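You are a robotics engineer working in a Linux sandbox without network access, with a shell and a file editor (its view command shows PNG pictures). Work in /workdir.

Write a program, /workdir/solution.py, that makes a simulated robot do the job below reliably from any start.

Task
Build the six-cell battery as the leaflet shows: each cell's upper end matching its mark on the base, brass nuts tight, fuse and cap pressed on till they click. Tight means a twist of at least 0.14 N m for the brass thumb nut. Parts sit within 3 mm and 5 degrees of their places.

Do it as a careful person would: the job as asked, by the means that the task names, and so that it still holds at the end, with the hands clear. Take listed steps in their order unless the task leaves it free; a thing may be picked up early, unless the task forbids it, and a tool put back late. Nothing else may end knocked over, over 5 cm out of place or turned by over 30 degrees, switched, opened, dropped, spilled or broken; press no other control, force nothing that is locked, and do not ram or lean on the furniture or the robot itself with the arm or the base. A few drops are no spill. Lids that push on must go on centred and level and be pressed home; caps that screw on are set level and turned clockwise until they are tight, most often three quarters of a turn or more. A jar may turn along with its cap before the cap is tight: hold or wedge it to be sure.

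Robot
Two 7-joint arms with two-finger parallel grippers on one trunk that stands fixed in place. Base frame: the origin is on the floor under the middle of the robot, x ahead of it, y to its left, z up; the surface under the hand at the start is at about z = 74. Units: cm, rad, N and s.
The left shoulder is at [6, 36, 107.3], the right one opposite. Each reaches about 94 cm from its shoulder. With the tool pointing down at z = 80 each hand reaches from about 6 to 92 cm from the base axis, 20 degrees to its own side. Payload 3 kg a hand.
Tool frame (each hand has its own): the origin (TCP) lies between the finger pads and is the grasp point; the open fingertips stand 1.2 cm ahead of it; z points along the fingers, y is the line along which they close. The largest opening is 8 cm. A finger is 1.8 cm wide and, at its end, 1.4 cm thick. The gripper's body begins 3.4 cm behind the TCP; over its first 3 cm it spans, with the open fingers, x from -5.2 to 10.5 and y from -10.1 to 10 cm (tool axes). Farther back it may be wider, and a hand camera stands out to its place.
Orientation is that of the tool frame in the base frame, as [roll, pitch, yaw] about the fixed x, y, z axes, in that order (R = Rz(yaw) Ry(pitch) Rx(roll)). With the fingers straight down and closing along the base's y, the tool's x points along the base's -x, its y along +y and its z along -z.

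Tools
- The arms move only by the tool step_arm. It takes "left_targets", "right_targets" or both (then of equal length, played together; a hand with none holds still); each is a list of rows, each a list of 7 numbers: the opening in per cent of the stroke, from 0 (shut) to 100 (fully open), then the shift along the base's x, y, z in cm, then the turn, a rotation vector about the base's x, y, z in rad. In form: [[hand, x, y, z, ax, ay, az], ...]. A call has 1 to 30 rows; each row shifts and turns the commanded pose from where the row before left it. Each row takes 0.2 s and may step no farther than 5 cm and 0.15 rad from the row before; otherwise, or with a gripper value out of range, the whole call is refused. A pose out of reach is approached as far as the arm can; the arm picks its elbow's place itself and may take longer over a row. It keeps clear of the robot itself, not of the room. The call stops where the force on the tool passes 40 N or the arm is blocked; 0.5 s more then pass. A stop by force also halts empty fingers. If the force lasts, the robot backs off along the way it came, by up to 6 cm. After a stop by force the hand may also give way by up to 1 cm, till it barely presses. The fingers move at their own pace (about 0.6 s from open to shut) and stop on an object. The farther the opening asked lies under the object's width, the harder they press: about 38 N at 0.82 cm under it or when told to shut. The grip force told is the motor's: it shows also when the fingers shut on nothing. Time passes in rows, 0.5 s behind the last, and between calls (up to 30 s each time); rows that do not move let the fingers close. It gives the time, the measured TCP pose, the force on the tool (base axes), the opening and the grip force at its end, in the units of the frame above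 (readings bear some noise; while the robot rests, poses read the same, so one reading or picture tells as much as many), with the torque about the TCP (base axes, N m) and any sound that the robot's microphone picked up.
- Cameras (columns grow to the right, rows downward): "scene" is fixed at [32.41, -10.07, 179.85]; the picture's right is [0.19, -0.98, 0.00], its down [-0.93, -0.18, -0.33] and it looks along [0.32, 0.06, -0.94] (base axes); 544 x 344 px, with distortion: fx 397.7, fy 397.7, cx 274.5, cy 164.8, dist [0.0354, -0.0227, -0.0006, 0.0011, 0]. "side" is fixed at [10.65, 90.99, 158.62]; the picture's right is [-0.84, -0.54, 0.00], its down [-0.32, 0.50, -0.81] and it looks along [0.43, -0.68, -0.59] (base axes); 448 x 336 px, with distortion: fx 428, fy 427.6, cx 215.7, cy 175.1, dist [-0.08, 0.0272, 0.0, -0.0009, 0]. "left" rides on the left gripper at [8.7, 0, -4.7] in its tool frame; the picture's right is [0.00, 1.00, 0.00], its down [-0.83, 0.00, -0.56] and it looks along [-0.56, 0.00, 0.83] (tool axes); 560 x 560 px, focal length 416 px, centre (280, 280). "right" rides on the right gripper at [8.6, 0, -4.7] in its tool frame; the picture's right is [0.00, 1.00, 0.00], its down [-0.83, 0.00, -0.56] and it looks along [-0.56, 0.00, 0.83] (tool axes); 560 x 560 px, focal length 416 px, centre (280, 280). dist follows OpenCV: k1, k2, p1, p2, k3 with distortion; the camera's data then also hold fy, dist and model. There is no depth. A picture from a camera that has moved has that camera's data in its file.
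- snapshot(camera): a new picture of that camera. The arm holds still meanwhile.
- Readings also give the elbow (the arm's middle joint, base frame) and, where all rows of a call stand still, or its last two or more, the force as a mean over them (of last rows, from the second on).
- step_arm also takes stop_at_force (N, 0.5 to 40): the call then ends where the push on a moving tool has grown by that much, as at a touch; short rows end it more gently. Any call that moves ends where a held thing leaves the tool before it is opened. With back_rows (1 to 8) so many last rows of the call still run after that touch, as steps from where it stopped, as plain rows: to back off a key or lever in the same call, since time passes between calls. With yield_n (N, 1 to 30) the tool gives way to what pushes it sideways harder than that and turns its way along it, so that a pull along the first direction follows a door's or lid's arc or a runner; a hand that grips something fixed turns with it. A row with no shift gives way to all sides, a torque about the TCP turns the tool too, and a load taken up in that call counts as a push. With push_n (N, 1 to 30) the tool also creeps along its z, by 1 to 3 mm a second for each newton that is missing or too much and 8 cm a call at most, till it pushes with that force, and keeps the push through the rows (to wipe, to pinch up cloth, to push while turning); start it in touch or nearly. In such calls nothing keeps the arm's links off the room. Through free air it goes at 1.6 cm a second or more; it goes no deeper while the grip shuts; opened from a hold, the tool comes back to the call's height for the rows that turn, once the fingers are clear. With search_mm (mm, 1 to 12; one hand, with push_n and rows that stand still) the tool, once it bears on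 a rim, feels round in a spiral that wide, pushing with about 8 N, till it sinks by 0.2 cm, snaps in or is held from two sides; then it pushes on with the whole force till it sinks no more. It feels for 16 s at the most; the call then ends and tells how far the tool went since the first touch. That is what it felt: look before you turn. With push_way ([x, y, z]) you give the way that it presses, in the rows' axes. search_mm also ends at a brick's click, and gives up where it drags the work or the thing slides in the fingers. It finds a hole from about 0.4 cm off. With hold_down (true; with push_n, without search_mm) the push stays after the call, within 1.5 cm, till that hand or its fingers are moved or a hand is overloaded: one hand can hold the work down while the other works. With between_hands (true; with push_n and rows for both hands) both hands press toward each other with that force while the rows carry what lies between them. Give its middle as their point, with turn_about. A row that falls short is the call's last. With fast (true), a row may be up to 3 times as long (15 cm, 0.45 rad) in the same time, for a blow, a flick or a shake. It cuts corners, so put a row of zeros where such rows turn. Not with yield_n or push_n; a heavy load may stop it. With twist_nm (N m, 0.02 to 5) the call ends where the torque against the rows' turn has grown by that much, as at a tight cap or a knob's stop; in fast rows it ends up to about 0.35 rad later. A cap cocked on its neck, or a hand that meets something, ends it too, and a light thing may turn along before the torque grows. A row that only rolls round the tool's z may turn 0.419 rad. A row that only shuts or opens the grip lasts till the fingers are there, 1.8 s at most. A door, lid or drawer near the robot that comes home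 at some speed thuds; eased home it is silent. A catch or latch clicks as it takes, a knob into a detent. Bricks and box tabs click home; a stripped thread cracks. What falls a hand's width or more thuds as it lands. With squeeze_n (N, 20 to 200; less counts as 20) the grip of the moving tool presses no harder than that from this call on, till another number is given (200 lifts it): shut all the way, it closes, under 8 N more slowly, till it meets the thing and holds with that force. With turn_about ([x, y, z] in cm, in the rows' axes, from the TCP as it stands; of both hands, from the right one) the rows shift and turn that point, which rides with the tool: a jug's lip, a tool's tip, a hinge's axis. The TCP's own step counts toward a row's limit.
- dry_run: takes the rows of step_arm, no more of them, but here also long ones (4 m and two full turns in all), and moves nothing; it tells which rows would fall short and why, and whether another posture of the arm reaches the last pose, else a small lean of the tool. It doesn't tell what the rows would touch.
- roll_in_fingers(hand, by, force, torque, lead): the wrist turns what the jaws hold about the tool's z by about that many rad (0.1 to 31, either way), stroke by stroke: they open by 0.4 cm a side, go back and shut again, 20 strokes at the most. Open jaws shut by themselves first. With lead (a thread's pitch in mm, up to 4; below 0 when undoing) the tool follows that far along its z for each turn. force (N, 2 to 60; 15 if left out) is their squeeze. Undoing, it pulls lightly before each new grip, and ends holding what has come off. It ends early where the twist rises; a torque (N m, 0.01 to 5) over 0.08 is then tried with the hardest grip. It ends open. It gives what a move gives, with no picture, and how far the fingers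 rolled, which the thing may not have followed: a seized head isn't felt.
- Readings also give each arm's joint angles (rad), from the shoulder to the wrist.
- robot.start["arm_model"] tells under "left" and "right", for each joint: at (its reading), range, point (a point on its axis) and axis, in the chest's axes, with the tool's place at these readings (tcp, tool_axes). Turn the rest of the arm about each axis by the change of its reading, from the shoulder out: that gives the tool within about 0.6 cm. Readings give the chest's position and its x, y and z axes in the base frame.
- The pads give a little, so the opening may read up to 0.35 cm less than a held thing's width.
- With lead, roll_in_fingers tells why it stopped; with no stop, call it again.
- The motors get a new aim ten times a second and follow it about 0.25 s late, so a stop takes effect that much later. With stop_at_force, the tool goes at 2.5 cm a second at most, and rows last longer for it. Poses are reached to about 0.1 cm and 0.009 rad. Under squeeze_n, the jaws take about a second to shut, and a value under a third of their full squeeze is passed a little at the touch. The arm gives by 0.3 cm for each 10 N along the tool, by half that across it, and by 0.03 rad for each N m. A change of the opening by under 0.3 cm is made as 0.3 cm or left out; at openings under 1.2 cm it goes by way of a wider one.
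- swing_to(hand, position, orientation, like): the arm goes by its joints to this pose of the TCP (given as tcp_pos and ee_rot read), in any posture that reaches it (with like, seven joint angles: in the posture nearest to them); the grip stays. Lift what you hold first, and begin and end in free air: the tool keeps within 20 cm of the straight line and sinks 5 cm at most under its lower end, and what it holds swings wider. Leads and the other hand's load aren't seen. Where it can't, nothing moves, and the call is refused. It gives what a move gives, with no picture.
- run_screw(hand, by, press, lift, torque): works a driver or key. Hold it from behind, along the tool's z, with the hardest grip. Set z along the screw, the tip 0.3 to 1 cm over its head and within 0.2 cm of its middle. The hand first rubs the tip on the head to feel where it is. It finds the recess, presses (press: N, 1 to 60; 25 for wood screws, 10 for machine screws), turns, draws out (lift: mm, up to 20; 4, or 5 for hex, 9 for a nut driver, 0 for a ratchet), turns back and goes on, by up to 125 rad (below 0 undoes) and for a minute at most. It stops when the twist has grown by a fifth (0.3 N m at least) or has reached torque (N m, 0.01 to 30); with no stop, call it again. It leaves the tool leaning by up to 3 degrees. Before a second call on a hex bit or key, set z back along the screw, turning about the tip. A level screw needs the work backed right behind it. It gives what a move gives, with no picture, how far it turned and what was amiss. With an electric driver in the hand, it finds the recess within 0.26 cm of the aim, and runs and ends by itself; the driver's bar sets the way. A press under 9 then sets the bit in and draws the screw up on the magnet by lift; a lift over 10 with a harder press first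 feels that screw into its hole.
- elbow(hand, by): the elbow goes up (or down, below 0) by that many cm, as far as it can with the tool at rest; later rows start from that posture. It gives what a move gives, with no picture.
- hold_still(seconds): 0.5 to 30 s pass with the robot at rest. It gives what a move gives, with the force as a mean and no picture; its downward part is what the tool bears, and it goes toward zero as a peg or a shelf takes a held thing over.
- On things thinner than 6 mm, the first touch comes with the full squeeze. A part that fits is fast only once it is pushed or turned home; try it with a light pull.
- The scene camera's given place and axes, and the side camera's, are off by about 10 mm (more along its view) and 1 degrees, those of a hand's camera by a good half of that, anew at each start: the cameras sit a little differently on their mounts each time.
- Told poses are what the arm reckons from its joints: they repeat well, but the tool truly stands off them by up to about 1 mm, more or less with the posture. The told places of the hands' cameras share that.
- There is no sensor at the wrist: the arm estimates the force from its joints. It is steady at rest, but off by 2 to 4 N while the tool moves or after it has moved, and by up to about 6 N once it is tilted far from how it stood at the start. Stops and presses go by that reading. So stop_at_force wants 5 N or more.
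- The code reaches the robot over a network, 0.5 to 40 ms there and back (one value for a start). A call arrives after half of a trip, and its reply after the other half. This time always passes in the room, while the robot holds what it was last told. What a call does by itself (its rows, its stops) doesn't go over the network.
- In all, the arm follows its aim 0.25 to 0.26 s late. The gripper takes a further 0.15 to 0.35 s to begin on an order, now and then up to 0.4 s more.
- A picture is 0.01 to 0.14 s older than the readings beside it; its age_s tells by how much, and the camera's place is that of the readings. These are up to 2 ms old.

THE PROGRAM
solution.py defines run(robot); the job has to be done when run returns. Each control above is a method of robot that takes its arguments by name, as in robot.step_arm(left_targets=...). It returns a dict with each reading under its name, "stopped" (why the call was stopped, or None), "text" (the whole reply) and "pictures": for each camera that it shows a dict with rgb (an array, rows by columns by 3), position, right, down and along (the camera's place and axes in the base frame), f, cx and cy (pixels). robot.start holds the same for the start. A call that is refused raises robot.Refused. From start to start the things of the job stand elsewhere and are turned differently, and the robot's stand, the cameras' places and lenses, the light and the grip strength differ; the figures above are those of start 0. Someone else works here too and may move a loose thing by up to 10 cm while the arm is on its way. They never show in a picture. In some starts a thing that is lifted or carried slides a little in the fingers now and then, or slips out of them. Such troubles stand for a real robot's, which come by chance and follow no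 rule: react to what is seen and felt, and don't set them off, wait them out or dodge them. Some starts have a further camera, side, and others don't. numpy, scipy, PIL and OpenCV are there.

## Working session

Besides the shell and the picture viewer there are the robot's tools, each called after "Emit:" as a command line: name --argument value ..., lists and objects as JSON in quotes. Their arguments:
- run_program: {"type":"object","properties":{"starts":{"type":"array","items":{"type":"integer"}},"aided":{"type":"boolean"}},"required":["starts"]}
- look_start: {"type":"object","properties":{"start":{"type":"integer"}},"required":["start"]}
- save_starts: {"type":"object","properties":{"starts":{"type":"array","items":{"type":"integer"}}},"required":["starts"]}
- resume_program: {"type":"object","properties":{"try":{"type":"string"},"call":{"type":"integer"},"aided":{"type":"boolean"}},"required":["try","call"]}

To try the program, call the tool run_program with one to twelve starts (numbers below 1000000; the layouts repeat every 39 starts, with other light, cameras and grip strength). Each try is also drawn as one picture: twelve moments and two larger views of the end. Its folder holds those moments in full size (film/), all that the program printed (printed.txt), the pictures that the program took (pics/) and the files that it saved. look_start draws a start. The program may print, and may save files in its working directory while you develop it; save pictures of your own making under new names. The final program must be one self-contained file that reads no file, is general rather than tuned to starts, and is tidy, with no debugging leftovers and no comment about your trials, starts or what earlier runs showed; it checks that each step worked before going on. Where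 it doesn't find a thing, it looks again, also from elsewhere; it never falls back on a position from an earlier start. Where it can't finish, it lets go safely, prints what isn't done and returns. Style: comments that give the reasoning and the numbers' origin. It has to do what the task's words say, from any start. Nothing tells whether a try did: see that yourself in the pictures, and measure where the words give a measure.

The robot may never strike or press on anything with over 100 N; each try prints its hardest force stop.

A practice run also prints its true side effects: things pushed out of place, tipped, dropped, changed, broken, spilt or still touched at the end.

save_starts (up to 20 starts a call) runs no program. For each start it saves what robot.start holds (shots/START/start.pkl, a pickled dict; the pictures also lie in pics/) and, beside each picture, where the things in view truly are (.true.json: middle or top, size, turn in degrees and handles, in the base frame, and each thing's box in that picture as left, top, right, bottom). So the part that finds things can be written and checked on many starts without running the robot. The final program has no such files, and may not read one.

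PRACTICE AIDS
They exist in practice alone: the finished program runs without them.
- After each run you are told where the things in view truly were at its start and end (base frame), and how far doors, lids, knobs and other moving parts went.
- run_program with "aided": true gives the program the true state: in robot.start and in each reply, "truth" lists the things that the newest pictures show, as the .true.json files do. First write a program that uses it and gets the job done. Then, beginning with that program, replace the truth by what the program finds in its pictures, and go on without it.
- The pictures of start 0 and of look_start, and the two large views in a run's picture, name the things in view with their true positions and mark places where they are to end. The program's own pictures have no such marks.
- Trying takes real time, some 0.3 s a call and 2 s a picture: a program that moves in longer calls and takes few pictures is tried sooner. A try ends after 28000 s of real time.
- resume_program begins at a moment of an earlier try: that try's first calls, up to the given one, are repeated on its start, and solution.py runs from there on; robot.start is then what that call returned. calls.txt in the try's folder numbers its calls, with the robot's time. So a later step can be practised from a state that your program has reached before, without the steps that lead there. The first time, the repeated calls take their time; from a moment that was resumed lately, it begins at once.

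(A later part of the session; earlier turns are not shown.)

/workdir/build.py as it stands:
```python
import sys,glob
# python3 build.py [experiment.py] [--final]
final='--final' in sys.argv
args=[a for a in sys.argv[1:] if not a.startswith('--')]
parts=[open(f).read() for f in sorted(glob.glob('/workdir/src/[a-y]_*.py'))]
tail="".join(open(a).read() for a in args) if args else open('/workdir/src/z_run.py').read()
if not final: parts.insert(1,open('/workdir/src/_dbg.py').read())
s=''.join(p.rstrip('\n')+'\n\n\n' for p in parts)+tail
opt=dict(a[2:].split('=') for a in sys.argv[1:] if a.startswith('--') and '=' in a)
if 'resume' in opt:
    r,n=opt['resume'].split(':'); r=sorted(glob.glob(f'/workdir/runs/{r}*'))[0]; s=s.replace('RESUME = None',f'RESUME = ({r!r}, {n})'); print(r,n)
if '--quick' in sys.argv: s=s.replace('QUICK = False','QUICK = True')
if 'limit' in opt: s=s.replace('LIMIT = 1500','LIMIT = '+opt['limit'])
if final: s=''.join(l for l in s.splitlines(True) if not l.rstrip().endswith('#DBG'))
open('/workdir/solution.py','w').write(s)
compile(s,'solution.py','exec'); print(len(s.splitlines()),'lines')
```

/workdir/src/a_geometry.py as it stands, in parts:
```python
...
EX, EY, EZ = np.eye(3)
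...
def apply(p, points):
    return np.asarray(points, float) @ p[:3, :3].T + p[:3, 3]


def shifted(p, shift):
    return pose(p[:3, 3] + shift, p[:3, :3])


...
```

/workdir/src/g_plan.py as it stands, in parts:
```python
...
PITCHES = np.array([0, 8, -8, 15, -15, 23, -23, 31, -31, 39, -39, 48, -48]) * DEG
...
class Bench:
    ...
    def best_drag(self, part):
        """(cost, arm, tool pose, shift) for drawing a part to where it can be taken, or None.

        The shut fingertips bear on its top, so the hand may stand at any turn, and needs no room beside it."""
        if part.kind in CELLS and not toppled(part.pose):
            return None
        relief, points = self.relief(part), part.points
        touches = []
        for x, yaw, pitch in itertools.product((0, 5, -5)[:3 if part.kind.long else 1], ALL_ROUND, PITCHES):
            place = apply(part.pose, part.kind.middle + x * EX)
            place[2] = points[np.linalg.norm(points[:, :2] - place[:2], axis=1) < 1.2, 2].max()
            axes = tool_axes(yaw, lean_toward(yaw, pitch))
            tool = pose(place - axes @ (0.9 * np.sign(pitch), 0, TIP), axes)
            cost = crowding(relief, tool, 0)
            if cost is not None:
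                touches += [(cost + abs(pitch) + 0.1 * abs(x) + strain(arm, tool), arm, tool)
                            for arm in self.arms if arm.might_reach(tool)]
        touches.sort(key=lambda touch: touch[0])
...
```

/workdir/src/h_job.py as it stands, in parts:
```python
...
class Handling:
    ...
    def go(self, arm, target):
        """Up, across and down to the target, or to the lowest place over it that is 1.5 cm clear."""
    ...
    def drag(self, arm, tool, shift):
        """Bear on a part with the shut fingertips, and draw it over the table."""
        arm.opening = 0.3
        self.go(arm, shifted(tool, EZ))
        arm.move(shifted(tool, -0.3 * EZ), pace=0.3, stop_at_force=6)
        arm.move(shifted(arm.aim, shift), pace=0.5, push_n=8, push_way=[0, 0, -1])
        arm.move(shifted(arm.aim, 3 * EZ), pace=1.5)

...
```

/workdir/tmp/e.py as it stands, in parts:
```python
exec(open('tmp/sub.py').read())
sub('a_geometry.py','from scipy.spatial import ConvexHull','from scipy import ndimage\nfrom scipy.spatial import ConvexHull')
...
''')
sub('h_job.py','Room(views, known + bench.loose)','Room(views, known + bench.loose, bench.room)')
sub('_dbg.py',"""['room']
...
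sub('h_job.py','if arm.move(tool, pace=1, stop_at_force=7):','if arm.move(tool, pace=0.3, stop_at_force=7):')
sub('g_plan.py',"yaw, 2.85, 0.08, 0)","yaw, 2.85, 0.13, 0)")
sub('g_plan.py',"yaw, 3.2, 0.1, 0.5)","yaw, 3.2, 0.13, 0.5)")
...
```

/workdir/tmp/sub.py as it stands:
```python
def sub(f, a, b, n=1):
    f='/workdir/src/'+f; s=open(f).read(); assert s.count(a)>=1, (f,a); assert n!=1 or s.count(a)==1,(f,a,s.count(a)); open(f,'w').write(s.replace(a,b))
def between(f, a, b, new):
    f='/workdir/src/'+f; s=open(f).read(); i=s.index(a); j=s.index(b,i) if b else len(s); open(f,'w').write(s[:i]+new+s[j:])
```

Emit:
run_program --starts '[116,43]' --aided true

```text
start 116: the program ran to its end; ended at 204 s after 133 calls; force stops 2, the hardest at 40 N; side effects: none; picture: runs/042_start116/film.png
truly, at the start (base frame, cm): battery base middle [59.5, -3.9, 79.4], turned 173.0 degrees; link strip middle [58.2, 22.2, 75.7], turned -90.0 degrees; black cell holder middle [50.9, 15.8, 75.7], turned -107.0 degrees; grey cell holder middle [76.4, 2.3, 74.6], turned -83.0 degrees; contact board middle [72.5, 28.6, 76.4], turned 73.0 degrees; battery cover middle [64.2, 22.2, 75.9], turned -90.0 degrees; lithium cell middle [57.3, 2.9, 77.5], turned 63.0 degrees; lithium cell middle [68.2, -16.8, 78.1], turned -94.0 degrees; lithium cell middle [43.2, -13.8, 77.5], turned -156.0 degrees; lithium cell middle [73.7, -11.9, 78.1], turned -94.0 degrees; lithium cell middle [69.5, -28.2, 77.5], turned -51.0 degrees; lithium cell middle [67.9, -22.0, 78.1], turned -94.0 degrees; brass thumb nut middle [45.0, 8.8, 74.6], turned -155.0 degrees; brass thumb nut middle [50.4, -31.2, 74.6], turned -62.0 degrees; purple fuse middle [66.2, 6.0, 74.4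], turned -46.0 degrees; red socket cap middle [45.9, -8.3, 74.8], turned 134.0 degrees
truly, at the end (base frame, cm): battery base middle [59.5, -3.9, 79.4], turned 173.0 degrees; link strip middle [58.3, 22.9, 75.7], turned -88.0 degrees; black cell holder middle [49.9, 16.6, 75.3], turned -90.0 degrees; grey cell holder middle [71.9, 4.6, 74.6], turned -90.0 degrees; contact board middle [75.4, 29.7, 76.4], turned 74.0 degrees; battery cover middle [64.2, 23.0, 75.9], turned -88.0 degrees; lithium cell middle [57.3, 2.9, 77.5], turned 63.0 degrees; lithium cell middle [68.2, -16.8, 78.1], turned -94.0 degrees; lithium cell middle [43.2, -13.8, 77.5], turned -156.0 degrees; lithium cell middle [73.7, -11.9, 78.1], turned -94.0 degrees; lithium cell middle [69.5, -28.2, 77.5], turned -51.0 degrees; lithium cell middle [67.9, -22.0, 78.1], turned -94.0 degrees; brass thumb nut middle [45.0, 8.8, 74.6], turned -155.0 degrees; brass thumb nut middle [51.9, -31.2, 74.6], turned -61.0 degrees; purple fuse middle [65.0, 8.4, 74.4], turned -46.0 degrees; red socket cap middle [46.3, -8.2, 74.8], turned 133.0 degrees

start 43: the program ran to its end; ended at 201 s after 133 calls; force stops 2, the hardest at 40 N; side effects: none; picture: runs/042_start43/film.png
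truly, at the start (base frame, cm): battery base middle [67.8, 7.7, 79.4], turned -175.0 degrees; link strip middle [70.4, 42.1, 75.6], turned 92.0 degrees; black cell holder middle [52.9, 35.9, 75.3], turned 56.0 degrees; grey cell holder middle [47.7, 21.8, 74.6], turned -176.0 degrees; contact board middle [79.4, 43.8, 76.4], turned -91.0 degrees; battery cover middle [69.0, 19.8, 74.5], turned 140.0 degrees; lithium cell middle [73.4, 1.6, 77.5], turned 97.0 degrees; lithium cell middle [72.0, -9.6, 78.1], turned -94.0 degrees; lithium cell middle [75.8, -23.2, 77.5], turned 69.0 degrees; lithium cell middle [77.6, -4.8, 78.1], turned -94.0 degrees; lithium cell middle [62.3, -17.3, 77.5], turned -21.0 degrees; lithium cell middle [71.7, -14.8, 78.1], turned -94.0 degrees; brass thumb nut middle [49.3, -6.7, 74.6], turned -166.0 degrees; brass thumb nut middle [55.2, 14.9, 74.6], turned 108.0 degrees; purple fuse middle [83.8, 17.9, 74.4], turned -37.0 degrees; red socket cap middle [42.4, -7.3, 74.8], turned 17.0 degrees
truly, at the end (base frame, cm): battery base middle [67.8, 7.7, 79.4], turned -175.0 degrees; link strip middle [64.5, 42.2, 75.6], turned 92.0 degrees; black cell holder middle [52.9, 35.9, 75.3], turned 56.0 degrees; grey cell holder middle [48.0, 21.8, 74.6], turned -176.0 degrees; contact board middle [73.6, 43.8, 76.4], turned -90.0 degrees; battery cover middle [69.0, 19.8, 74.5], turned 140.0 degrees; lithium cell middle [73.4, 1.6, 77.5], turned 97.0 degrees; lithium cell middle [72.0, -9.6, 78.1], turned -94.0 degrees; lithium cell middle [75.8, -23.2, 77.5], turned 69.0 degrees; lithium cell middle [77.6, -4.8, 78.1], turned -94.0 degrees; lithium cell middle [62.3, -17.3, 77.5], turned -21.0 degrees; lithium cell middle [71.7, -14.8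, 78.1], turned -94.0 degrees; brass thumb nut middle [52.0, -6.8, 74.6], turned -166.0 degrees; brass thumb nut middle [55.2, 14.9, 74.6], turned 108.0 degrees; purple fuse middle [81.4, 19.2, 74.4], turned -37.0 degrees; red socket cap middle [42.5, -7.3, 74.8], turned 17.0 degrees
```

```bash
cd /workdir && for r in runs/042_start116 runs/042_start43; do sed -n '/DRAG/,$p' $r/log.txt | grep -E "DRAG|BEFORE|AFTER|passed|push_n" | sed 's/J\[[^]]*\]//; s/np.float64//; s/array//g' | cut -c1-200; done
```

```text
  64.0 DRAG grey holder ((1.3013913650591085), 'left', ([77.069,  2.108, 76.546]), ([ 0.134, -0.036, -0.99 ]), ([-5.196,  3.   ,  0.   ]))
  64.4 BEFORE [([50.9, 15.8, 75.7], -107.0, 26), ([76.4, 2.3, 74.6], -83.0, 0)]
  69.1     +step_arm {'left_targets': 13, 'push_n': 8, 'push_way': [0, 0, -1]} t=133.7 L[72.12, 5.0, 76.57] F[1.9, -0.5, 10.2] w0.21  | 
  71.2 AFTER [([49.8, 16.5, 75.3], -90.0, 33), ([71.9, 4.6, 74.6], -90.0, 0)]
  71.4 DRAG fuse ((0.5083733715441467), 'right', ([65.757,  5.623, 76.195]), ([ 0.,  0., -1.]), ([-1.5  ,  2.598,  0.   ]))
  71.7 BEFORE [([66.2, 6.0, 74.4], -46.0, 90)]
  73.8     +step_arm {'right_targets': 7, 'push_n': 8, 'push_way': [0, 0, -1]} t=147.6 R[64.61, 8.24, 76.14] F[0.0, -3.6, 8.9] w0.21  | 
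  75.6 AFTER [([65.0, 8.4, 74.4], -46.0, 90)]
  75.7 DRAG cap ((0.36024491862202535), 'right', ([45.871, -8.285, 76.763]), ([ 0.,  0., -1.]), ([3., 0., 0.]))
  76.0 BEFORE [([45.9, -8.3, 74.8], 134.0, 0)]
  78.1     +step_arm {'right_targets': 7, 'push_n': 8, 'push_way': [0, 0, -1]} t=161.4 R[49.04, -8.22, 77.0] F[-3.6, -2.1, 11.2] w0.23  | 
  79.6 AFTER [([46.3, -8.2, 74.8], 133.0, 0)]
  79.9 DRAG nut ((0.32963416236026205), 'right', ([ 50.325, -31.302,  76.412]), ([ 0.,  0., -1.]), ([3., 0., 0.]))
  80.2 BEFORE [([45.0, 8.8, 74.6], -155.0, 0), ([50.4, -31.2, 74.6], -62.0, 0)]
  82.2     +step_arm {'right_targets': 7, 'push_n': 8, 'push_way': [0, 0, -1]} t=173.0 R[53.07, -31.19, 76.42] F[-1.8, 0.6, 1.3] w0.21  | stops so far: 1, the hardest at 40 N / stopped in row 7 (right
  83.7 AFTER [([45.0, 8.8, 74.6], -155.0, 0), ([51.9, -31.2, 74.6], -61.0, 0)]
  84.2 DRAG link strip ((1.1806734222655373), 'left', ([58.196, 22.263, 77.361]), ([ 0.,  0., -1.]), ([1.5  , 2.598, 0.   ]))
  84.5 BEFORE [([58.1, 22.7, 75.7], -88.0, 0)]
  86.6     +step_arm {'left_targets': 7, 'push_n': 8, 'push_way': [0, 0, -1]} t=184.3 L[58.79, 22.84, 77.24] F[0.1, 1.5, 1.6] w0.21  | stops so far: 2, the hardest at 40 N / stopped in row 4 (left han
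  88.2 AFTER [([58.3, 22.9, 75.7], -88.0, 0)]
  88.7 DRAG contact board ((0.37724724172171115), 'left', ([72.519, 28.643, 76.857]), ([ 0.,  0., -1.]), ([3., 0., 0.]))
  89.0 BEFORE [([72.3, 29.6, 76.4], 74.0, 0)]
  91.8     +step_arm {'left_targets': 7, 'push_n': 8, 'push_way': [0, 0, -1]} t=199.0 L[75.63, 28.57, 76.84] F[-4.0, 1.6, 7.3] w0.18  | stops so far: 2, the hardest at 40 N
  93.8 AFTER [([75.4, 29.7, 76.4], 74.0, 0)]
  66.3 DRAG grey holder ((0.47845113264482325), 'left', ([47.693, 21.928, 76.485]), ([ 0.,  0., -1.]), ([3., 0., 0.]))
  66.8 BEFORE [([52.9, 35.9, 75.3], 56.0, 5), ([47.7, 21.8, 74.6], -176.0, 0)]
  68.9     +step_arm {'left_targets': 7, 'push_n': 8, 'push_way': [0, 0, -1]} t=128.8 L[48.45, 21.87, 76.43] F[-1.9, -0.5, 1.0] w0.22  | stops so far: 1, the hardest at 40 N / stopped in row 3 (left h
  70.4 AFTER [([52.9, 35.9, 75.3], 56.0, 5), ([48.0, 21.8, 74.6], -176.0, 0)]
  70.7 DRAG fuse ((1.5803993664479634), 'left', ([83.984, 17.482, 76.362]), ([ 0.259,  0.   , -0.966]), ([-2.598,  1.5  ,  0.   ]))
  71.0 BEFORE [([83.8, 17.9, 74.4], -37.0, 90)]
  72.9     +step_arm {'left_targets': 7, 'push_n': 8, 'push_way': [0, 0, -1]} t=140.7 L[81.68, 18.69, 76.29] F[3.9, -4.7, 7.6] w0.22  | stops so far: 1, the hardest at 40 N
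  74.6 AFTER [([81.4, 19.2, 74.4], -37.0, 90)]
  74.8 DRAG cap ((0.6862200549698626), 'left', ([42.313, -7.288, 76.74 ]), ([ 0.,  0., -1.]), ([3., 0., 0.]))
  75.0 BEFORE [([42.4, -7.3, 74.8], 17.0, 0)]
  76.9     +step_arm {'left_targets': 7, 'push_n': 8, 'push_way': [0, 0, -1]} t=153.6 L[43.29, -7.42, 76.81] F[-3.6, -3.0, 0.5] w0.22  | stops so far: 2, the hardest at 40 N / stopped in row 4 (left h
  78.4 AFTER [([42.5, -7.3, 74.8], 17.0, 0)]
  78.8 DRAG nut ((0.33586160462151265), 'left', ([49.285, -6.696, 76.423]), ([ 0.,  0., -1.]), ([3., 0., 0.]))
  79.1 BEFORE [([49.3, -6.7, 74.6], -166.0, 0), ([55.2, 14.9, 74.6], 108.0, 0)]
  81.9     +step_arm {'left_targets': 7, 'push_n': 8, 'push_way': [0, 0, -1]} t=166.9 L[52.4, -6.89, 76.4] F[-1.3, -0.6, 7.1] w0.22  | stops so far: 2, the hardest at 40 N
  83.8 AFTER [([52.0, -6.8, 74.6], -166.0, 0), ([55.2, 14.9, 74.6], 108.0, 0)]
  84.3 DRAG link strip ((3.52601246940315), 'left', ([70.396, 42.201, 77.2  ]), ([ 0.,  0., -1.]), ([-6.,  0.,  0.]))
  84.6 BEFORE [([70.4, 42.1, 75.6], 92.0, 4)]
  86.8     +step_arm {'left_targets': 13, 'push_n': 8, 'push_way': [0, 0, -1]} t=181.8 L[64.56, 42.27, 77.18] F[2.1, -0.7, 5.8] w0.22  | stops so far: 2, the hardest at 40 N
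  88.4 AFTER [([64.5, 42.2, 75.6], 92.0, 4)]
  88.9 DRAG contact board ((3.67850101372962), 'left', ([79.469, 44.066, 76.845]), ([ 0.,  0., -1.]), ([-6.,  0.,  0.]))
  89.2 BEFORE [([79.4, 43.8, 76.4], -91.0, 5)]
  91.8     +step_arm {'left_targets': 13, 'push_n': 8, 'push_way': [0, 0, -1]} t=195.6 L[73.69, 43.95, 78.1] F[4.3, -3.6, 7.7] w0.22  | stops so far: 2, the hardest at 40 N
  93.7 AFTER [([73.6, 43.8, 76.4], -90.0, 5)]
```

```bash
cd /workdir && python3 - <<'E'
exec(open('tmp/sub.py').read())
sub('h_job.py','''        arm.opening = 0.3
        self.go(arm, shifted(tool, EZ))''','''        arm.opening = 0
        self.go(arm, shifted(tool, EZ))''')
sub('h_job.py','pace=0.5, push_n=8, push_way','pace=0.5, push_n=7, push_way')
sub('g_plan.py','ALL_ROUND, PITCHES):\n            place = apply(part.pose, part.kind.middle + x * EX)','ALL_ROUND, PITCHES[1:]):\n            place = apply(part.pose, part.kind.middle + x * EX)')
sub('g_plan.py','''The shut fingertips bear on its top, so the hand may stand at any turn, and needs no room beside it."""''','''The shut fingertips bear on its top, so the hand may stand at any turn, and needs no room beside it.
        They lean a little, as their edges grip better than their flat ends."""''')
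E
python3 build.py --quick --limit=4200; cat sm
```

```text
2352 lines
#!/usr/bin/env python3
# one-line-per-step summary of runs
import sys,glob,re
for d in sorted(glob.glob('/workdir/runs/'+sys.argv[1]+'*')):
    out=[]; 
    for l in open(d+'/log.txt'):
        w=l.split()
        if len(w)<2: continue
        if w[1]=='PUT' and 'None' not in l: out.append(w[3][:2]+('' if '(0, 0)' in l else "'"))
        elif w[1]=='IN' and out and out[-1][:2] in('nu','fu','ca'): out[-1]+=w[2]+('*' if w[3]=='True' else '')
        elif w[1]=='TROUBLE': out.append('['+' '.join(w[2:]).replace('the ','')[:34]+']')
        elif w[1]=='DOWN' and w[2]!='TO': out.append('v'+w[2][:2])
        elif w[1]=='PRESSED': out.append('P'+w[2]+('*' if w[4]=='True' else ''))
    print(d[-2:] if d[-3]=='t' else d.split('start')[-1],w[0],' '.join(out))
```

Emit:
run_program --starts '[121,122,125,127,129,131,132,133,136,138,139,155]' --aided true

```text
start 121: the program ran to its end; ended at 824 s after 776 calls; force stops 0; side effects: none; picture: runs/043_start121/film.png
truly, at the start (base frame, cm): battery base middle [67.8, 7.7, 79.4], turned -175.0 degrees; link strip middle [70.4, 42.1, 75.6], turned 92.0 degrees; black cell holder middle [52.9, 35.9, 75.3], turned 56.0 degrees; grey cell holder middle [47.7, 21.8, 74.6], turned -176.0 degrees; contact board middle [79.4, 43.8, 76.4], turned -91.0 degrees; battery cover middle [69.0, 19.8, 74.5], turned 140.0 degrees; lithium cell middle [73.4, 1.6, 77.5], turned 97.0 degrees; lithium cell middle [72.0, -9.6, 78.1], turned -94.0 degrees; lithium cell middle [75.8, -23.2, 77.5], turned 69.0 degrees; lithium cell middle [77.6, -4.8, 78.1], turned -94.0 degrees; lithium cell middle [62.3, -17.3, 77.5], turned -21.0 degrees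; lithium cell middle [71.7, -14.8, 78.1], turned -94.0 degrees; brass thumb nut middle [49.3, -6.7, 74.6], turned -166.0 degrees; brass thumb nut middle [55.2, 14.9, 74.6], turned 108.0 degrees; purple fuse middle [83.8, 17.9, 74.4], turned -37.0 degrees; red socket cap middle [42.4, -7.3, 74.8], turned 17.0 degrees
truly, at the end (base frame, cm): battery base middle [54.0, 6.1, 79.4], turned -175.0 degrees; link strip middle [54.0, 6.0, 75.3], turned 5.0 degrees; black cell holder middle [54.1, 6.0, 76.2], turned -175.0 degrees; grey cell holder middle [54.1, 6.0, 82.2], turned -175.0 degrees; contact board middle [54.1, 6.0, 83.8], turned -175.0 degrees; battery cover middle [54.1, 6.1, 83.5], turned -175.0 degrees; lithium cell middle [60.1, 6.5, 79.1], turned 175.0 degrees; lithium cell middle [57.7, 6.4, 79.1], turned -150.0 degrees; lithium cell middle [50.5, 5.7, 79.1], turned 15.0 degrees; lithium cell middle [48.1, 5.5, 79.1], turned -149.0 degrees; lithium cell middle [55.3, 6.1, 79.1], turned -74.0 degrees; lithium cell middle [52.9, 5.9, 79.1], turned -149.0 degrees; brass thumb nut middle [45.9, 5.4, 85.0], turned 48.0 degrees; brass thumb nut middle [62.2, 6.8, 85.0], turned -39.0 degrees; purple fuse middle [50.9, 5.7, 84.9], turned -175.0 degrees; red socket cap middle [58.1, 6.4, 84.9], turned 5.0 degrees
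The battery is built.

start 122: the program ran to its end; ended at 1151 s after 954 calls; force stops 0; side effects: none; picture: runs/043_start122/film.png
truly, at the start (base frame, cm): battery base middle [67.9, -7.5, 79.4], turned -176.0 degrees; link strip middle [40.8, 15.8, 74.3], turned -113.0 degrees; black cell holder middle [75.2, 17.2, 76.0], turned -90.0 degrees; grey cell holder middle [64.0, 19.3, 76.0], turned 94.0 degrees; contact board middle [82.8, 19.7, 76.2], turned 93.0 degrees; battery cover middle [69.2, 17.2, 75.9], turned -90.0 degrees; lithium cell middle [81.9, 3.0, 77.5], turned 77.0 degrees; lithium cell middle [72.1, -26.3, 78.1], turned -83.0 degrees; lithium cell middle [51.5, -25.2, 77.5], turned 120.0 degrees; lithium cell middle [76.6, -20.5, 78.1], turned -83.0 degrees; lithium cell middle [65.8, 0.8, 77.5], turned -43.0 degrees; lithium cell middle [72.7, -31.5, 78.1], turned -83.0 degrees; brass thumb nut middle [83.9, -19.7, 74.6], turned 120.0 degrees; brass thumb nut middle [71.5, -15.0, 74.6], turned 170.0 degrees; purple fuse middle [59.6, 3.2, 74.4], turned 11.0 degrees; red socket cap middle [71.3, -38.8, 74.8], turned 128.0 degrees
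truly, at the end (base frame, cm): battery base middle [60.0, -8.0, 79.4], turned -175.0 degrees; link strip middle [59.9, -8.0, 75.3], turned -175.0 degrees; black cell holder middle [60.0, -8.1, 76.2], turned 5.0 degrees; grey cell holder middle [60.0, -8.0, 82.2], turned -175.0 degrees; contact board middle [82.8, 19.7, 76.2], turned 93.0 degrees; battery cover middle [69.2, 17.2, 75.9], turned -90.0 degrees; lithium cell middle [56.5, -8.4, 79.1], turned -98.0 degrees; lithium cell middle [58.8, -8.1, 79.1], turned -138.0 degrees; lithium cell middle [61.2, -8.0, 79.1], turned 65.0 degrees; lithium cell middle [63.6, -7.7, 79.1], turned -138.0 degrees; lithium cell middle [66.0, -7.5, 79.1], turned -113.0 degrees; lithium cell middle [54.1, -8.5, 79.1], turned -121.0 degrees; brass thumb nut middle [83.9, -19.7, 74.6], turned 120.0 degrees; brass thumb nut middle [71.5, -15.0, 74.6], turned 170.0 degrees; purple fuse middle [59.6, 3.2, 74.4], turned 11.0 degrees; red socket cap middle [71.3, -38.8, 74.8], turned 128.0 degrees
Stopped because the base was not found. Not done: grey holder, contact board, cover, nut, nut, fuse, cap, tightening the nuts.

start 125: the program ran to its end; ended at 898 s after 820 calls; force stops 0; side effects: none; picture: runs/043_start125/film.png
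truly, at the start (base frame, cm): battery base middle [65.4, -0.1, 79.4], turned -96.0 degrees; link strip middle [48.9, 22.1, 75.7], turned -94.0 degrees; black cell holder middle [60.9, 21.4, 76.0], turned -94.0 degrees; grey cell holder middle [41.1, 12.5, 75.7], turned 89.0 degrees; contact board middle [66.8, 21.0, 76.4], turned -94.0 degrees; battery cover middle [54.9, 21.7, 75.9], turned -94.0 degrees; lithium cell middle [44.5, -17.4, 77.5], turned -47.0 degrees; lithium cell middle [66.8, -20.8, 78.1], turned -87.0 degrees; lithium cell middle [47.8, -5.5, 77.5], turned 54.0 degrees; lithium cell middle [71.7, -15.4, 78.1], turned -87.0 degrees; lithium cell middle [46.8, -23.6, 77.5], turned 40.0 degrees; lithium cell middle [67.1, -26.0, 78.1], turned -87.0 degrees; brass thumb nut middle [46.9, 2.7, 74.6], turned -138.0 degrees; brass thumb nut middle [72.6, 8.6, 74.6], turned -38.0 degrees; purple fuse middle [52.0, 5.1, 74.4], turned 125.0 degrees; red socket cap middle [85.0, -28.5, 74.8], turned -9.0 degrees
truly, at the end (base frame, cm): battery base middle [65.5, -0.2, 79.4], turned -95.0 degrees; link strip middle [65.5, -0.3, 75.3], turned -95.0 degrees; black cell holder middle [65.5, -0.2, 76.2], turned -95.0 degrees; grey cell holder middle [65.5, -0.2, 82.2], turned 85.0 degrees; contact board middle [65.5, -0.2, 83.8], turned -95.0 degrees; battery cover middle [65.5, -0.2, 83.5], turned -95.0 degrees; lithium cell middle [65.7, 1.0, 79.1], turned -39.0 degrees; lithium cell middle [65.9, 3.4, 79.1], turned -62.0 degrees; lithium cell middle [66.1, 5.8, 79.1], turned 63.0 degrees; lithium cell middle [65.0, -6.2, 79.1], turned -78.0 degrees; lithium cell middle [65.2, -3.8, 79.1], turned 64.0 degrees; lithium cell middle [65.4, -1.4, 79.1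], turned -63.0 degrees; brass thumb nut middle [64.7, -8.4, 85.0], turned 66.0 degrees; brass thumb nut middle [66.3, 7.9, 85.0], turned 125.0 degrees; purple fuse middle [65.2, -3.5, 84.9], turned 85.0 degrees; red socket cap middle [65.9, 3.7, 84.9], turned 85.0 degrees
The battery is built.

start 127: the program ran to its end; ended at 1115 s after 967 calls; force stops 0; side effects: none; picture: runs/043_start127/film.png
truly, at the start (base frame, cm): battery base middle [63.3, -4.4, 79.4], turned -83.0 degrees; link strip middle [66.8, 12.4, 75.5], turned -159.0 degrees; black cell holder middle [50.2, -3.1, 74.6], turned 42.0 degrees; grey cell holder middle [72.2, -3.3, 74.6], turned -96.0 degrees; contact board middle [82.1, 22.3, 75.4], turned 2.0 degrees; battery cover middle [49.4, 19.5, 75.4], turned 65.0 degrees; lithium cell middle [78.1, -24.9, 77.5], turned -179.0 degrees; lithium cell middle [66.9, -26.0, 78.1], turned -98.0 degrees; lithium cell middle [36.4, -6.9, 77.5], turned 17.0 degrees; lithium cell middle [72.8, -21.5, 78.1], turned -98.0 degrees; lithium cell middle [49.5, -37.8, 77.5], turned -14.0 degrees; lithium cell middle [66.2, -31.2, 78.1], turned -98.0 degrees; brass thumb nut middle [44.5, -20.3, 74.6], turned -119.0 degrees; brass thumb nut middle [82.2, -34.4, 74.6], turned -137.0 degrees; purple fuse middle [78.3, -3.9, 74.4], turned 99.0 degrees; red socket cap middle [74.4, -15.2, 74.8], turned 158.0 degrees
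truly, at the end (base frame, cm): battery base middle [63.3, -4.4, 79.4], turned -83.0 degrees; link strip middle [63.3, -4.4, 75.3], turned -83.0 degrees; black cell holder middle [63.3, -4.4, 76.2], turned 97.0 degrees; grey cell holder middle [63.3, -4.4, 82.2], turned -83.0 degrees; contact board middle [63.3, -4.4, 83.8], turned -83.0 degrees; battery cover middle [63.3, -4.4, 83.5], turned -83.0 degrees; lithium cell middle [63.2, -3.1, 79.1], turned -140.0 degrees; lithium cell middle [62.8, -0.8, 79.1], turned -60.0 degrees; lithium cell middle [62.5, 1.6, 79.1], turned 40.0 degrees; lithium cell middle [64.1, -10.3, 79.1], turned -60.0 degrees; lithium cell middle [63.8, -7.9, 79.1], turned 38.0 degrees; lithium cell middle [63.5, -5.5, 79.1], turned -45.0 degrees; brass thumb nut middle [64.3, -12.5, 85.0], turned 99.0 degrees; brass thumb nut middle [62.2, 3.7, 85.0], turned -175.0 degrees; purple fuse middle [63.7, -7.6, 84.9], turned -83.0 degrees; red socket cap middle [62.7, -0.4, 85.1], turned 97.0 degrees
The battery is built.

start 129: the program ran to its end; ended at 1453 s after 1305 calls; force stops 0; side effects: none; picture: runs/043_start129/film.png
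truly, at the start (base frame, cm): battery base middle [59.3, -1.4, 79.4], turned -102.0 degrees; link strip middle [57.5, 21.2, 75.7], turned 87.0 degrees; black cell holder middle [70.2, 22.2, 76.0], turned -90.0 degrees; grey cell holder middle [46.5, 24.3, 75.0], turned 133.0 degrees; contact board middle [76.2, 22.2, 76.4], turned -90.0 degrees; battery cover middle [64.2, 22.2, 75.9], turned -90.0 degrees; lithium cell middle [81.6, -24.3, 77.5], turned -22.0 degrees; lithium cell middle [68.0, -21.7, 78.1], turned -79.0 degrees; lithium cell middle [70.4, 0.0, 77.5], turned 51.0 degrees; lithium cell middle [72.1, -15.6, 78.1], turned -79.0 degrees; lithium cell middle [70.1, -7.0, 77.5], turned -23.0 degrees; lithium cell middle [69.0, -26.8, 78.1], turned -79.0 degrees; brass thumb nut middle [47.7, -2.2, 74.6], turned 84.0 degrees; brass thumb nut middle [51.9, -5.6, 74.6], turned 106.0 degrees; purple fuse middle [50.0, 8.7, 74.4], turned -35.0 degrees; red socket cap middle [71.9, 7.3, 74.8], turned 44.0 degrees
truly, at the end (base frame, cm): battery base middle [59.4, -1.4, 79.4], turned -101.0 degrees; link strip middle [59.5, -1.4, 75.3], turned 79.0 degrees; black cell holder middle [59.5, -1.4, 76.2], turned -101.0 degrees; grey cell holder middle [59.5, -1.4, 82.2], turned 79.0 degrees; contact board middle [59.4, -1.4, 83.8], turned -101.0 degrees; battery cover middle [59.5, -1.5, 83.5], turned -101.0 degrees; lithium cell middle [58.8, -4.9, 79.1], turned -3.0 degrees; lithium cell middle [58.3, -7.3, 79.1], turned -61.0 degrees; lithium cell middle [60.7, 4.5, 79.1], turned 54.0 degrees; lithium cell middle [60.2, 2.2, 79.1], turned -60.0 degrees; lithium cell middle [59.7, -0.2, 79.1], turned -20.0 degrees; lithium cell middle [59.2, -2.5,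 79.1], turned -61.0 degrees; brass thumb nut middle [61.1, 6.6, 85.0], turned -14.0 degrees; brass thumb nut middle [57.8, -9.4, 85.0], turned 56.0 degrees; purple fuse middle [58.8, -4.5, 84.9], turned 79.0 degrees; red socket cap middle [60.2, 2.5, 84.9], turned 80.0 degrees
The battery is built.

start 131: the program ran to its end; ended at 1722 s after 1438 calls; force stops 1, the hardest at 40 N; side effects: none; picture: runs/043_start131/film.png
truly, at the start (base frame, cm): battery base middle [66.4, 2.3, 79.4], turned -8.0 degrees; link strip middle [58.6, 25.5, 75.7], turned -87.0 degrees; black cell holder middle [70.8, 28.7, 75.7], turned 86.0 degrees; grey cell holder middle [44.0, 1.0, 74.6], turned -1.0 degrees; contact board middle [45.0, 19.4, 75.4], turned -177.0 degrees; battery cover middle [45.4, 33.9, 74.5], turned 72.0 degrees; lithium cell middle [74.2, -27.1, 77.5], turned 19.0 degrees; lithium cell middle [67.0, -15.1, 78.1], turned -83.0 degrees; lithium cell middle [83.5, -23.4, 77.5], turned -45.0 degrees; lithium cell middle [71.5, -9.3, 78.1], turned -83.0 degrees; lithium cell middle [39.0, -16.7, 77.5], turned 35.0 degrees; lithium cell middle [67.6, -20.3, 78.1], turned -83.0 degrees; brass thumb nut middle [78.7, -13.9, 74.6], turned -15.0 degrees; brass thumb nut middle [38.2, -24.3, 74.6], turned -107.0 degrees; purple fuse middle [51.3, -7.4, 74.6], turned 176.0 degrees; red socket cap middle [54.7, -18.7, 75.4], turned -169.0 degrees
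truly, at the end (base frame, cm): battery base middle [61.7, 6.1, 79.4], turned -7.0 degrees; link strip middle [61.7, 6.0, 75.3], turned -7.0 degrees; black cell holder middle [61.7, 6.1, 76.2], turned 173.0 degrees; grey cell holder middle [61.7, 6.1, 82.2], turned -7.0 degrees; contact board middle [61.7, 6.1, 83.8], turned -7.0 degrees; battery cover middle [61.8, 6.1, 83.5], turned -7.0 degrees; lithium cell middle [60.5, 6.3, 79.1], turned 143.0 degrees; lithium cell middle [58.1, 6.5, 79.1], turned 30.0 degrees; lithium cell middle [65.3, 5.6, 79.1], turned -128.0 degrees; lithium cell middle [67.7, 5.3, 79.1], turned -150.0 degrees; lithium cell middle [55.8, 6.8, 79.1], turned 133.0 degrees; lithium cell middle [62.9, 5.9, 79.1], turned -150.0 degrees; brass thumb nut middle [53.6, 7.1, 85.0], turned -106.0 degrees; brass thumb nut middle [69.9, 5.0, 85.0], turned 116.0 degrees; purple fuse middle [64.9, 5.7, 84.9], turned 173.0 degrees; red socket cap middle [57.8, 6.5, 84.9], turned 173.0 degrees
The battery is built.

start 132: the program ran to its end; ended at 797 s after 756 calls; force stops 0; side effects: none; picture: runs/043_start132/film.png
truly, at the start (base frame, cm): battery base middle [61.8, 11.8, 79.4], turned -18.0 degrees; link strip middle [60.3, 32.2, 75.7], turned -91.0 degrees; black cell holder middle [72.3, 32.1, 76.0], turned -91.0 degrees; grey cell holder middle [34.9, 26.1, 74.6], turned 91.0 degrees; contact board middle [78.3, 32.0, 76.4], turned -91.0 degrees; battery cover middle [66.3, 32.2, 75.9], turned -91.0 degrees; lithium cell middle [69.5, -20.4, 77.5], turned -159.0 degrees; lithium cell middle [70.6, -4.5, 78.1], turned -88.0 degrees; lithium cell middle [68.6, -26.1, 77.5], turned 117.0 degrees; lithium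 cell middle [75.6, 0.9, 78.1], turned -88.0 degrees; lithium cell middle [44.5, 6.8, 77.5], turned 106.0 degrees; lithium cell middle [70.8, -9.7, 78.1], turned -88.0 degrees; brass thumb nut middle [78.8, 11.5, 74.6], turned -57.0 degrees; brass thumb nut middle [46.6, -6.9, 74.6], turned 5.0 degrees; purple fuse middle [44.9, 26.6, 74.4], turned 111.0 degrees; red socket cap middle [59.3, -17.0, 75.1], turned 94.0 degrees
truly, at the end (base frame, cm): battery base middle [61.7, 11.9, 79.4], turned -17.0 degrees; link strip middle [61.8, 11.9, 75.3], turned -18.0 degrees; black cell holder middle [61.7, 11.9, 76.2], turned -17.0 degrees; grey cell holder middle [61.7, 11.9, 82.2], turned 163.0 degrees; contact board middle [61.8, 11.9, 83.8], turned -17.0 degrees; battery cover middle [61.8, 11.9, 83.5], turned -18.0 degrees; lithium cell middle [60.6, 12.3, 79.1], turned -57.0 degrees; lithium cell middle [58.3, 12.9, 79.1], turned -30.0 degrees; lithium cell middle [65.1, 10.9, 79.1], turned -141.0 degrees; lithium cell middle [62.8, 11.6, 79.1], turned -30.0 degrees; lithium cell middle [56.0, 13.7, 79.1], turned 164.0 degrees; lithium cell middle [67.5, 10.1, 79.1], turned -165.0 degrees; brass thumb nut middle [53.9, 14.3, 85.0], turned 114.0 degrees; brass thumb nut middle [69.6, 9.4, 85.0], turned -121.0 degrees; purple fuse middle [64.8, 10.9, 84.9], turned 163.0 degrees; red socket cap middle [57.9, 13.1, 84.9], turned 162.0 degrees
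The battery is built.

start 133: the program ran to its end; ended at 966 s after 844 calls; force stops 0; side effects: none; picture: runs/043_start133/film.png
truly, at the start (base frame, cm): battery base middle [63.7, 4.0, 79.4], turned -86.0 degrees; link strip middle [57.1, 29.1, 75.7], turned 76.0 degrees; black cell holder middle [66.7, 27.9, 76.0], turned -90.0 degrees; grey cell holder middle [41.7, 25.5, 75.3], turned 155.0 degrees; contact board middle [71.6, 29.0, 76.4], turned -95.0 degrees; battery cover middle [46.3, 1.6, 74.5], turned -38.0 degrees; lithium cell middle [71.0, 0.1, 77.5], turned 121.0 degrees; lithium cell middle [66.4, -18.6, 78.1], turned -87.0 degrees; lithium cell middle [31.8, -12.4, 77.5], turned -147.0 degrees; lithium cell middle [71.3, -13.1, 78.1], turned -87.0 degrees; lithium cell middle [78.7, -11.3, 77.5], turned -145.0 degrees; lithium cell middle [66.6, -23.8, 78.1], turned -87.0 degrees; brass thumb nut middle [57.5, 0.3, 74.6], turned 54.0 degrees; brass thumb nut middle [44.0, -8.1, 74.6], turned 90.0 degrees; purple fuse middle [35.6, -20.0, 74.4], turned -102.0 degrees; red socket cap middle [42.0, -14.6, 74.8], turned -27.0 degrees
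truly, at the end (base frame, cm): battery base middle [63.8, 4.0, 79.4], turned -86.0 degrees; link strip middle [63.8, 4.0, 75.3], turned 94.0 degrees; black cell holder middle [63.8, 4.0, 76.2], turned -86.0 degrees; grey cell holder middle [63.8, 4.0, 82.2], turned 94.0 degrees; contact board middle [63.8, 3.9, 83.8], turned -86.0 degrees; battery cover middle [63.8, 3.9, 83.5], turned -86.0 degrees; lithium cell middle [63.3, 10.0, 79.1], turned 141.0 degrees; lithium cell middle [64.3, -1.9, 79.1], turned -52.0 degrees; lithium cell middle [64.1, 0.4, 79.1], turned -128.0 degrees; lithium cell middle [64.0, 2.8, 79.1], turned -53.0 degrees; lithium cell middle [63.8, 5.2, 79.1], turned -110.0 degrees; lithium cell middle [63.5, 7.6, 79.1], turned -52.0 degrees; brass thumb nut middle [64.4, -4.2, 85.0], turned -171.0 degrees; brass thumb nut middle [63.2, 12.2, 85.0], turned -50.0 degrees; purple fuse middle [64.1, 0.8, 84.9], turned 94.0 degrees; red socket cap middle [63.5, 7.9, 84.9], turned 95.0 degrees
The battery is built.

start 136: the program ran to its end; ended at 1003 s after 901 calls; force stops 0; side effects: none; picture: runs/043_start136/film.png
truly, at the start (base frame, cm): battery base middle [53.7, -0.5, 79.4], turned -22.0 degrees; link strip middle [58.9, 21.1, 75.7], turned -86.0 degrees; black cell holder middle [70.9, 22.0, 76.0], turned -86.0 degrees; grey cell holder middle [52.9, 20.7, 76.0], turned -86.0 degrees; contact board middle [43.2, 21.5, 75.0], turned 86.0 degrees; battery cover middle [64.9, 21.5, 75.9], turned -86.0 degrees; lithium cell middle [79.2, -22.1, 77.5], turned -28.0 degrees; lithium cell middle [67.9, -20.5, 78.1], turned -90.0 degrees; lithium cell middle [69.5, -5.0, 77.5], turned -83.0 degrees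; lithium cell middle [73.1, -15.3, 78.1], turned -90.0 degrees; lithium cell middle [47.5, -33.3, 77.5], turned 34.0 degrees; lithium cell middle [67.9, -25.7, 78.1], turned -90.0 degrees; brass thumb nut middle [75.2, 1.8, 74.6], turned 114.0 degrees; brass thumb nut middle [39.1, -19.3, 74.6], turned 28.0 degrees; purple fuse middle [67.9, 1.4, 74.4], turned 179.0 degrees; red socket cap middle [67.7, -31.5, 74.8], turned -131.0 degrees
truly, at the end (base frame, cm): battery base middle [53.9, -0.3, 79.4], turned -21.0 degrees; link strip middle [53.8, -0.3, 75.3], turned -21.0 degrees; black cell holder middle [53.9, -0.3, 76.2], turned -21.0 degrees; grey cell holder middle [53.9, -0.3, 82.2], turned -21.0 degrees; contact board middle [53.9, -0.3, 83.8], turned -21.0 degrees; battery cover middle [53.9, -0.3, 83.5], turned -21.0 degrees; lithium cell middle [52.8, 0.2, 79.1], turned 72.0 degrees; lithium cell middle [55.0, -0.6, 79.1], turned 11.0 degrees; lithium cell middle [48.3, 1.9, 79.1], turned -44.0 degrees; lithium cell middle [59.5, -2.4, 79.1], turned 9.0 degrees; lithium cell middle [57.3, -1.6, 79.1], turned 170.0 degrees; lithium cell middle [50.5, 1.1, 79.1], turned 13.0 degrees; brass thumb nut middle [46.2, 2.6, 85.0], turned -92.0 degrees; brass thumb nut middle [61.5, -3.2, 85.1], turned 148.0 degrees; purple fuse middle [56.9, -1.4, 84.9], turned 159.0 degrees; red socket cap middle [50.2, 1.2, 84.9], turned 159.0 degrees
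The battery is built.

start 138: the program ran to its end; ended at 899 s after 796 calls; force stops 0; side effects: none; picture: runs/043_start138/film.png
truly, at the start (base frame, cm): battery base middle [69.1, 3.5, 79.4], turned -28.0 degrees; link strip middle [58.2, 22.2, 75.7], turned -90.0 degrees; black cell holder middle [70.2, 22.2, 76.0], turned -90.0 degrees; grey cell holder middle [48.7, 8.3, 74.9], turned 89.0 degrees; contact board middle [76.2, 22.2, 76.4], turned -90.0 degrees; battery cover middle [64.2, 22.2, 75.9], turned -90.0 degrees; lithium cell middle [77.7, -12.6, 77.5], turned -135.0 degrees; lithium cell middle [66.5, -18.0, 78.1], turned -89.0 degrees; lithium cell middle [57.3, -7.8, 77.5], turned -153.0 degrees; lithium cell middle [71.5, -12.7, 78.1], turned -89.0 degrees; lithium cell middle [39.0, -5.7, 77.5], turned 74.0 degrees; lithium cell middle [66.6, -23.2, 78.1], turned -89.0 degrees; brass thumb nut middle [50.9, -3.8, 74.6], turned -106.0 degrees; brass thumb nut middle [42.8, 4.5, 74.6], turned -160.0 degrees; purple fuse middle [44.3, -9.1, 74.4], turned -122.0 degrees; red socket cap middle [66.1, -31.8, 74.8], turned -150.0 degrees
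truly, at the end (base frame, cm): battery base middle [63.8, 2.0, 79.4], turned -28.0 degrees; link strip middle [63.9, 2.0, 75.3], turned -28.0 degrees; black cell holder middle [63.8, 2.1, 76.2], turned -29.0 degrees; grey cell holder middle [63.8, 2.0, 82.2], turned 152.0 degrees; contact board middle [63.8, 2.0, 83.8], turned -28.0 degrees; battery cover middle [63.8, 2.0, 83.5], turned -28.0 degrees; lithium cell middle [67.0, 0.4, 79.1], turned -14.0 degrees; lithium cell middle [69.1, -0.8, 79.1], turned -177.0 degrees; lithium cell middle [62.8, 2.6, 79.1], turned -92.0 degrees; lithium cell middle [64.9, 1.5, 79.1], turned 3.0 degrees; lithium cell middle [58.6, 4.9, 79.1], turned 137.0 degrees; lithium cell middle [60.7, 3.8, 79.1], turned 4.0 degrees; brass thumb nut middle [71.0, -1.9, 85.0], turned 119.0 degrees; brass thumb nut middle [56.6, 5.9, 85.0], turned 42.0 degrees; purple fuse middle [66.7, 0.5, 84.9], turned 152.0 degrees; red socket cap middle [60.3, 3.9, 84.9], turned 152.0 degrees
The battery is built.

start 139: the program ran to its end; ended at 1141 s after 1030 calls; force stops 0; side effects: none; picture: runs/043_start139/film.png
truly, at the start (base frame, cm): battery base middle [64.5, 4.9, 79.4], turned -172.0 degrees; link strip middle [56.2, 25.8, 75.7], turned -95.0 degrees; black cell holder middle [70.3, 27.0, 76.0], turned -92.0 degrees; grey cell holder middle [37.8, 18.0, 74.6], turned -31.0 degrees; contact board middle [78.0, 31.5, 76.3], turned -93.0 degrees; battery cover middle [64.3, 27.2, 75.9], turned -92.0 degrees; lithium cell middle [70.7, -28.7, 77.5], turned -180.0 degrees; lithium cell middle [68.6, -14.8, 78.1], turned -88.0 degrees; lithium cell middle [81.3, -18.9, 77.5], turned -143.0 degrees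; lithium cell middle [73.6, -9.4, 78.1], turned -88.0 degrees; lithium cell middle [77.5, 10.8, 77.5], turned -1.0 degrees; lithium cell middle [68.7, -20.0, 78.1], turned -88.0 degrees; brass thumb nut middle [64.8, -2.4, 74.6], turned 64.0 degrees; brass thumb nut middle [48.7, 5.5, 74.6], turned 94.0 degrees; purple fuse middle [42.5, -22.7, 74.4], turned 5.0 degrees; red socket cap middle [50.0, 11.7, 74.8], turned -110.0 degrees
truly, at the end (base frame, cm): battery base middle [60.3, 4.1, 79.4], turned -142.0 degrees; link strip middle [60.2, 4.1, 75.3], turned -142.0 degrees; black cell holder middle [60.3, 4.1, 76.2], turned -142.0 degrees; grey cell holder middle [60.3, 4.1, 82.2], turned -142.0 degrees; contact board middle [60.3, 4.1, 83.8], turned -142.0 degrees; battery cover middle [60.3, 4.1, 83.5], turned -142.0 degrees; lithium cell middle [65.1, 7.8, 79.1], turned 173.0 degrees; lithium cell middle [63.2, 6.4, 79.1], turned -110.0 degrees; lithium cell middle [61.3, 4.8, 79.1], turned -165.0 degrees; lithium cell middle [55.7, 0.4, 79.1], turned -109.0 degrees; lithium cell middle [57.6, 1.9, 79.1], turned -108.0 degrees; lithium cell middle [59.4, 3.4, 79.1], turned -110.0 degrees; brass thumb nut middle [66.7, 9.2, 85.0], turned -93.0 degrees; brass thumb nut middle [53.8, -1.0, 85.0], turned -95.0 degrees; purple fuse middle [57.8, 2.1, 84.9], turned 38.0 degrees; red socket cap middle [63.5, 6.6, 84.9], turned -143.0 degrees
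The battery is built.

start 155: the program ran to its end; ended at 1173 s after 1053 calls; force stops 0; side effects: none; picture: runs/043_start155/film.png
truly, at the start (base frame, cm): battery base middle [59.5, -3.9, 79.4], turned 173.0 degrees; link strip middle [58.2, 22.2, 75.7], turned -90.0 degrees; black cell holder middle [50.9, 15.8, 75.7], turned -107.0 degrees; grey cell holder middle [76.4, 2.3, 74.6], turned -83.0 degrees; contact board middle [72.5, 28.6, 76.4], turned 73.0 degrees; battery cover middle [64.2, 22.2, 75.9], turned -90.0 degrees; lithium cell middle [57.3, 2.9, 77.5], turned 63.0 degrees; lithium cell middle [68.2, -16.8, 78.1], turned -94.0 degrees; lithium cell middle [43.2, -13.8, 77.5], turned -156.0 degrees; lithium cell middle [73.7, -11.9, 78.1], turned -94.0 degrees; lithium cell middle [69.5, -28.2, 77.5], turned -51.0 degrees; lithium cell middle [67.9, -22.0, 78.1], turned -94.0 degrees; brass thumb nut middle [45.0, 8.8, 74.6], turned -155.0 degrees; brass thumb nut middle [50.4, -31.2, 74.6], turned -62.0 degrees; purple fuse middle [66.2, 6.0, 74.4], turned -46.0 degrees; red socket cap middle [45.9, -8.3, 74.8], turned 134.0 degrees
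truly, at the end (base frame, cm): battery base middle [54.3, -4.1, 79.4], turned 142.0 degrees; link strip middle [54.4, -4.1, 75.3], turned -38.0 degrees; black cell holder middle [54.4, -4.1, 76.2], turned -38.0 degrees; grey cell holder middle [54.4, -4.1, 82.2], turned -38.0 degrees; contact board middle [54.4, -4.1, 83.8], turned 142.0 degrees; battery cover middle [54.4, -4.1, 83.5], turned 142.0 degrees; lithium cell middle [55.3, -4.9, 79.1], turned 130.0 degrees; lithium cell middle [53.4, -3.4, 79.1], turned -27.0 degrees; lithium cell middle [59.0, -7.9, 79.1], turned -90.0 degrees; lithium cell middle [49.7, -0.4, 79.1], turned -11.0 degrees; lithium cell middle [51.6, -1.9, 79.1], turned 46.0 degrees; lithium cell middle [57.2, -6.3, 79.1], turned -12.0 degrees; brass thumb nut middle [60.8, -9.2, 85.0], turned 46.0 degrees; brass thumb nut middle [47.9, 1.0, 85.0], turned -171.0 degrees; purple fuse middle [51.9, -2.2, 84.9], turned 142.0 degrees; red socket cap middle [57.5, -6.6, 84.9], turned 142.0 degrees
The battery is built.
```

```bash
cd /workdir; ./sm 043
```

```text
121 1035.8 vba li bl pl mi pl mi pl vmi mi gr co co nu10.51 nu10.52 vfu fu10.76 P20* ca10.32 P20*
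122 1269.5 vba li bl pl mi pl mi pl mi gr [grey holder did not stay in its pl] [base was not found] [base was not found] [base was not found] [base was not found] [base was not found] [base was not found] [base was not found] [base was not found] [base was not found] [base was not found] [base was not found]
125 1089.4 vnu li bl [plus cell slipped out of fingers] pl mi pl mi pl mi gr co co nu10.51 nu10.5 vfu fu10.98 P20* ca10.64 ca'10.24 P20 P28*
127 1270.5 [grey holder is no longer where it ] li bl pl mi pl mi pl vmi mi gr co co [cover slipped out of fingers] co nu10.53 nu [nut slipped out of fingers] nu10.59 vfu fu [fuse slipped out of fingers] vfu fu10.97 P20* ca10.33
129 1512.7 [nut is no longer where it was] vnu li bl pl mi mi' mi' pl mi pl mi gr co co nu [nut slipped out of fingers] nu10.54 nu [nut slipped out of fingers] nu11.23 nu'11.24 nu'11.26 [nut slipped out of fingers] nu10.54 vfu fu10.87 P20* ca [cap slipped out of fingers] [cap is not where it seemed to be] [fingers did not get hold of cap] vca vca vca ca10.33 P20*
131 1625.0 vba li [link strip slipped out of fingers] li bl pl mi pl mi pl mi gr co co' co nu10.58 nu [nut slipped out of fingers] [fingers met something beside nut] [fingers met something beside nut] [fingers met something beside nut] [fingers met something beside nut] [fingers met something beside nut] [fingers met something beside nut] [nut is not where it seemed to be] nu10.48 vfu fu11.07 P20* ca10.38 P20*
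132 931.7 vmi li bl pl mi pl mi pl pl' mi gr co co nu10.55 vnu nu10.58 fu10.74 P20* vca ca10.27 P20*
133 1163.7 vnu li bl pl mi pl mi [plus cell was not found] [plus cell was not found] pl mi gr [grey holder slipped out of fingers] gr co co nu10.52 nu10.54 fu10.77 P20* ca10.36 P20*
136 1281.5 li bl pl mi pl mi pl [plus cell did not stay in its plac] [plus cell slipped out of fingers] vpl pl mi gr co co nu10.47 nu10.57 fu10.95 P20 P28* [cap is no longer where it was] ca10.32 P20*
138 1122.2 vba li bl pl mi pl mi pl mi gr co co nu10.5 [nut is no longer where it was] nu10.58 fu10.82 P20* ca10.39 P20*
139 1310.2 vba li bl pl mi [plus cell slipped out of fingers] [plus cell slipped out of fingers] pl mi [plus cell was not found] pl mi gr gr' gr' co co' co nu10.55 vnu nu10.55 [fuse is no longer where it was] fu11.02 P20* ca10.33 P20*
155 1368.3 vba li bl pl mi pl mi pl mi vgr gr co co nu10.54 [nut is no longer where it was] nu10.56 vfu vfu vfu vfu fu10.82 P20* ca10.72 ca'10.73 ca'10.71 vca ca10.31 P20*
```

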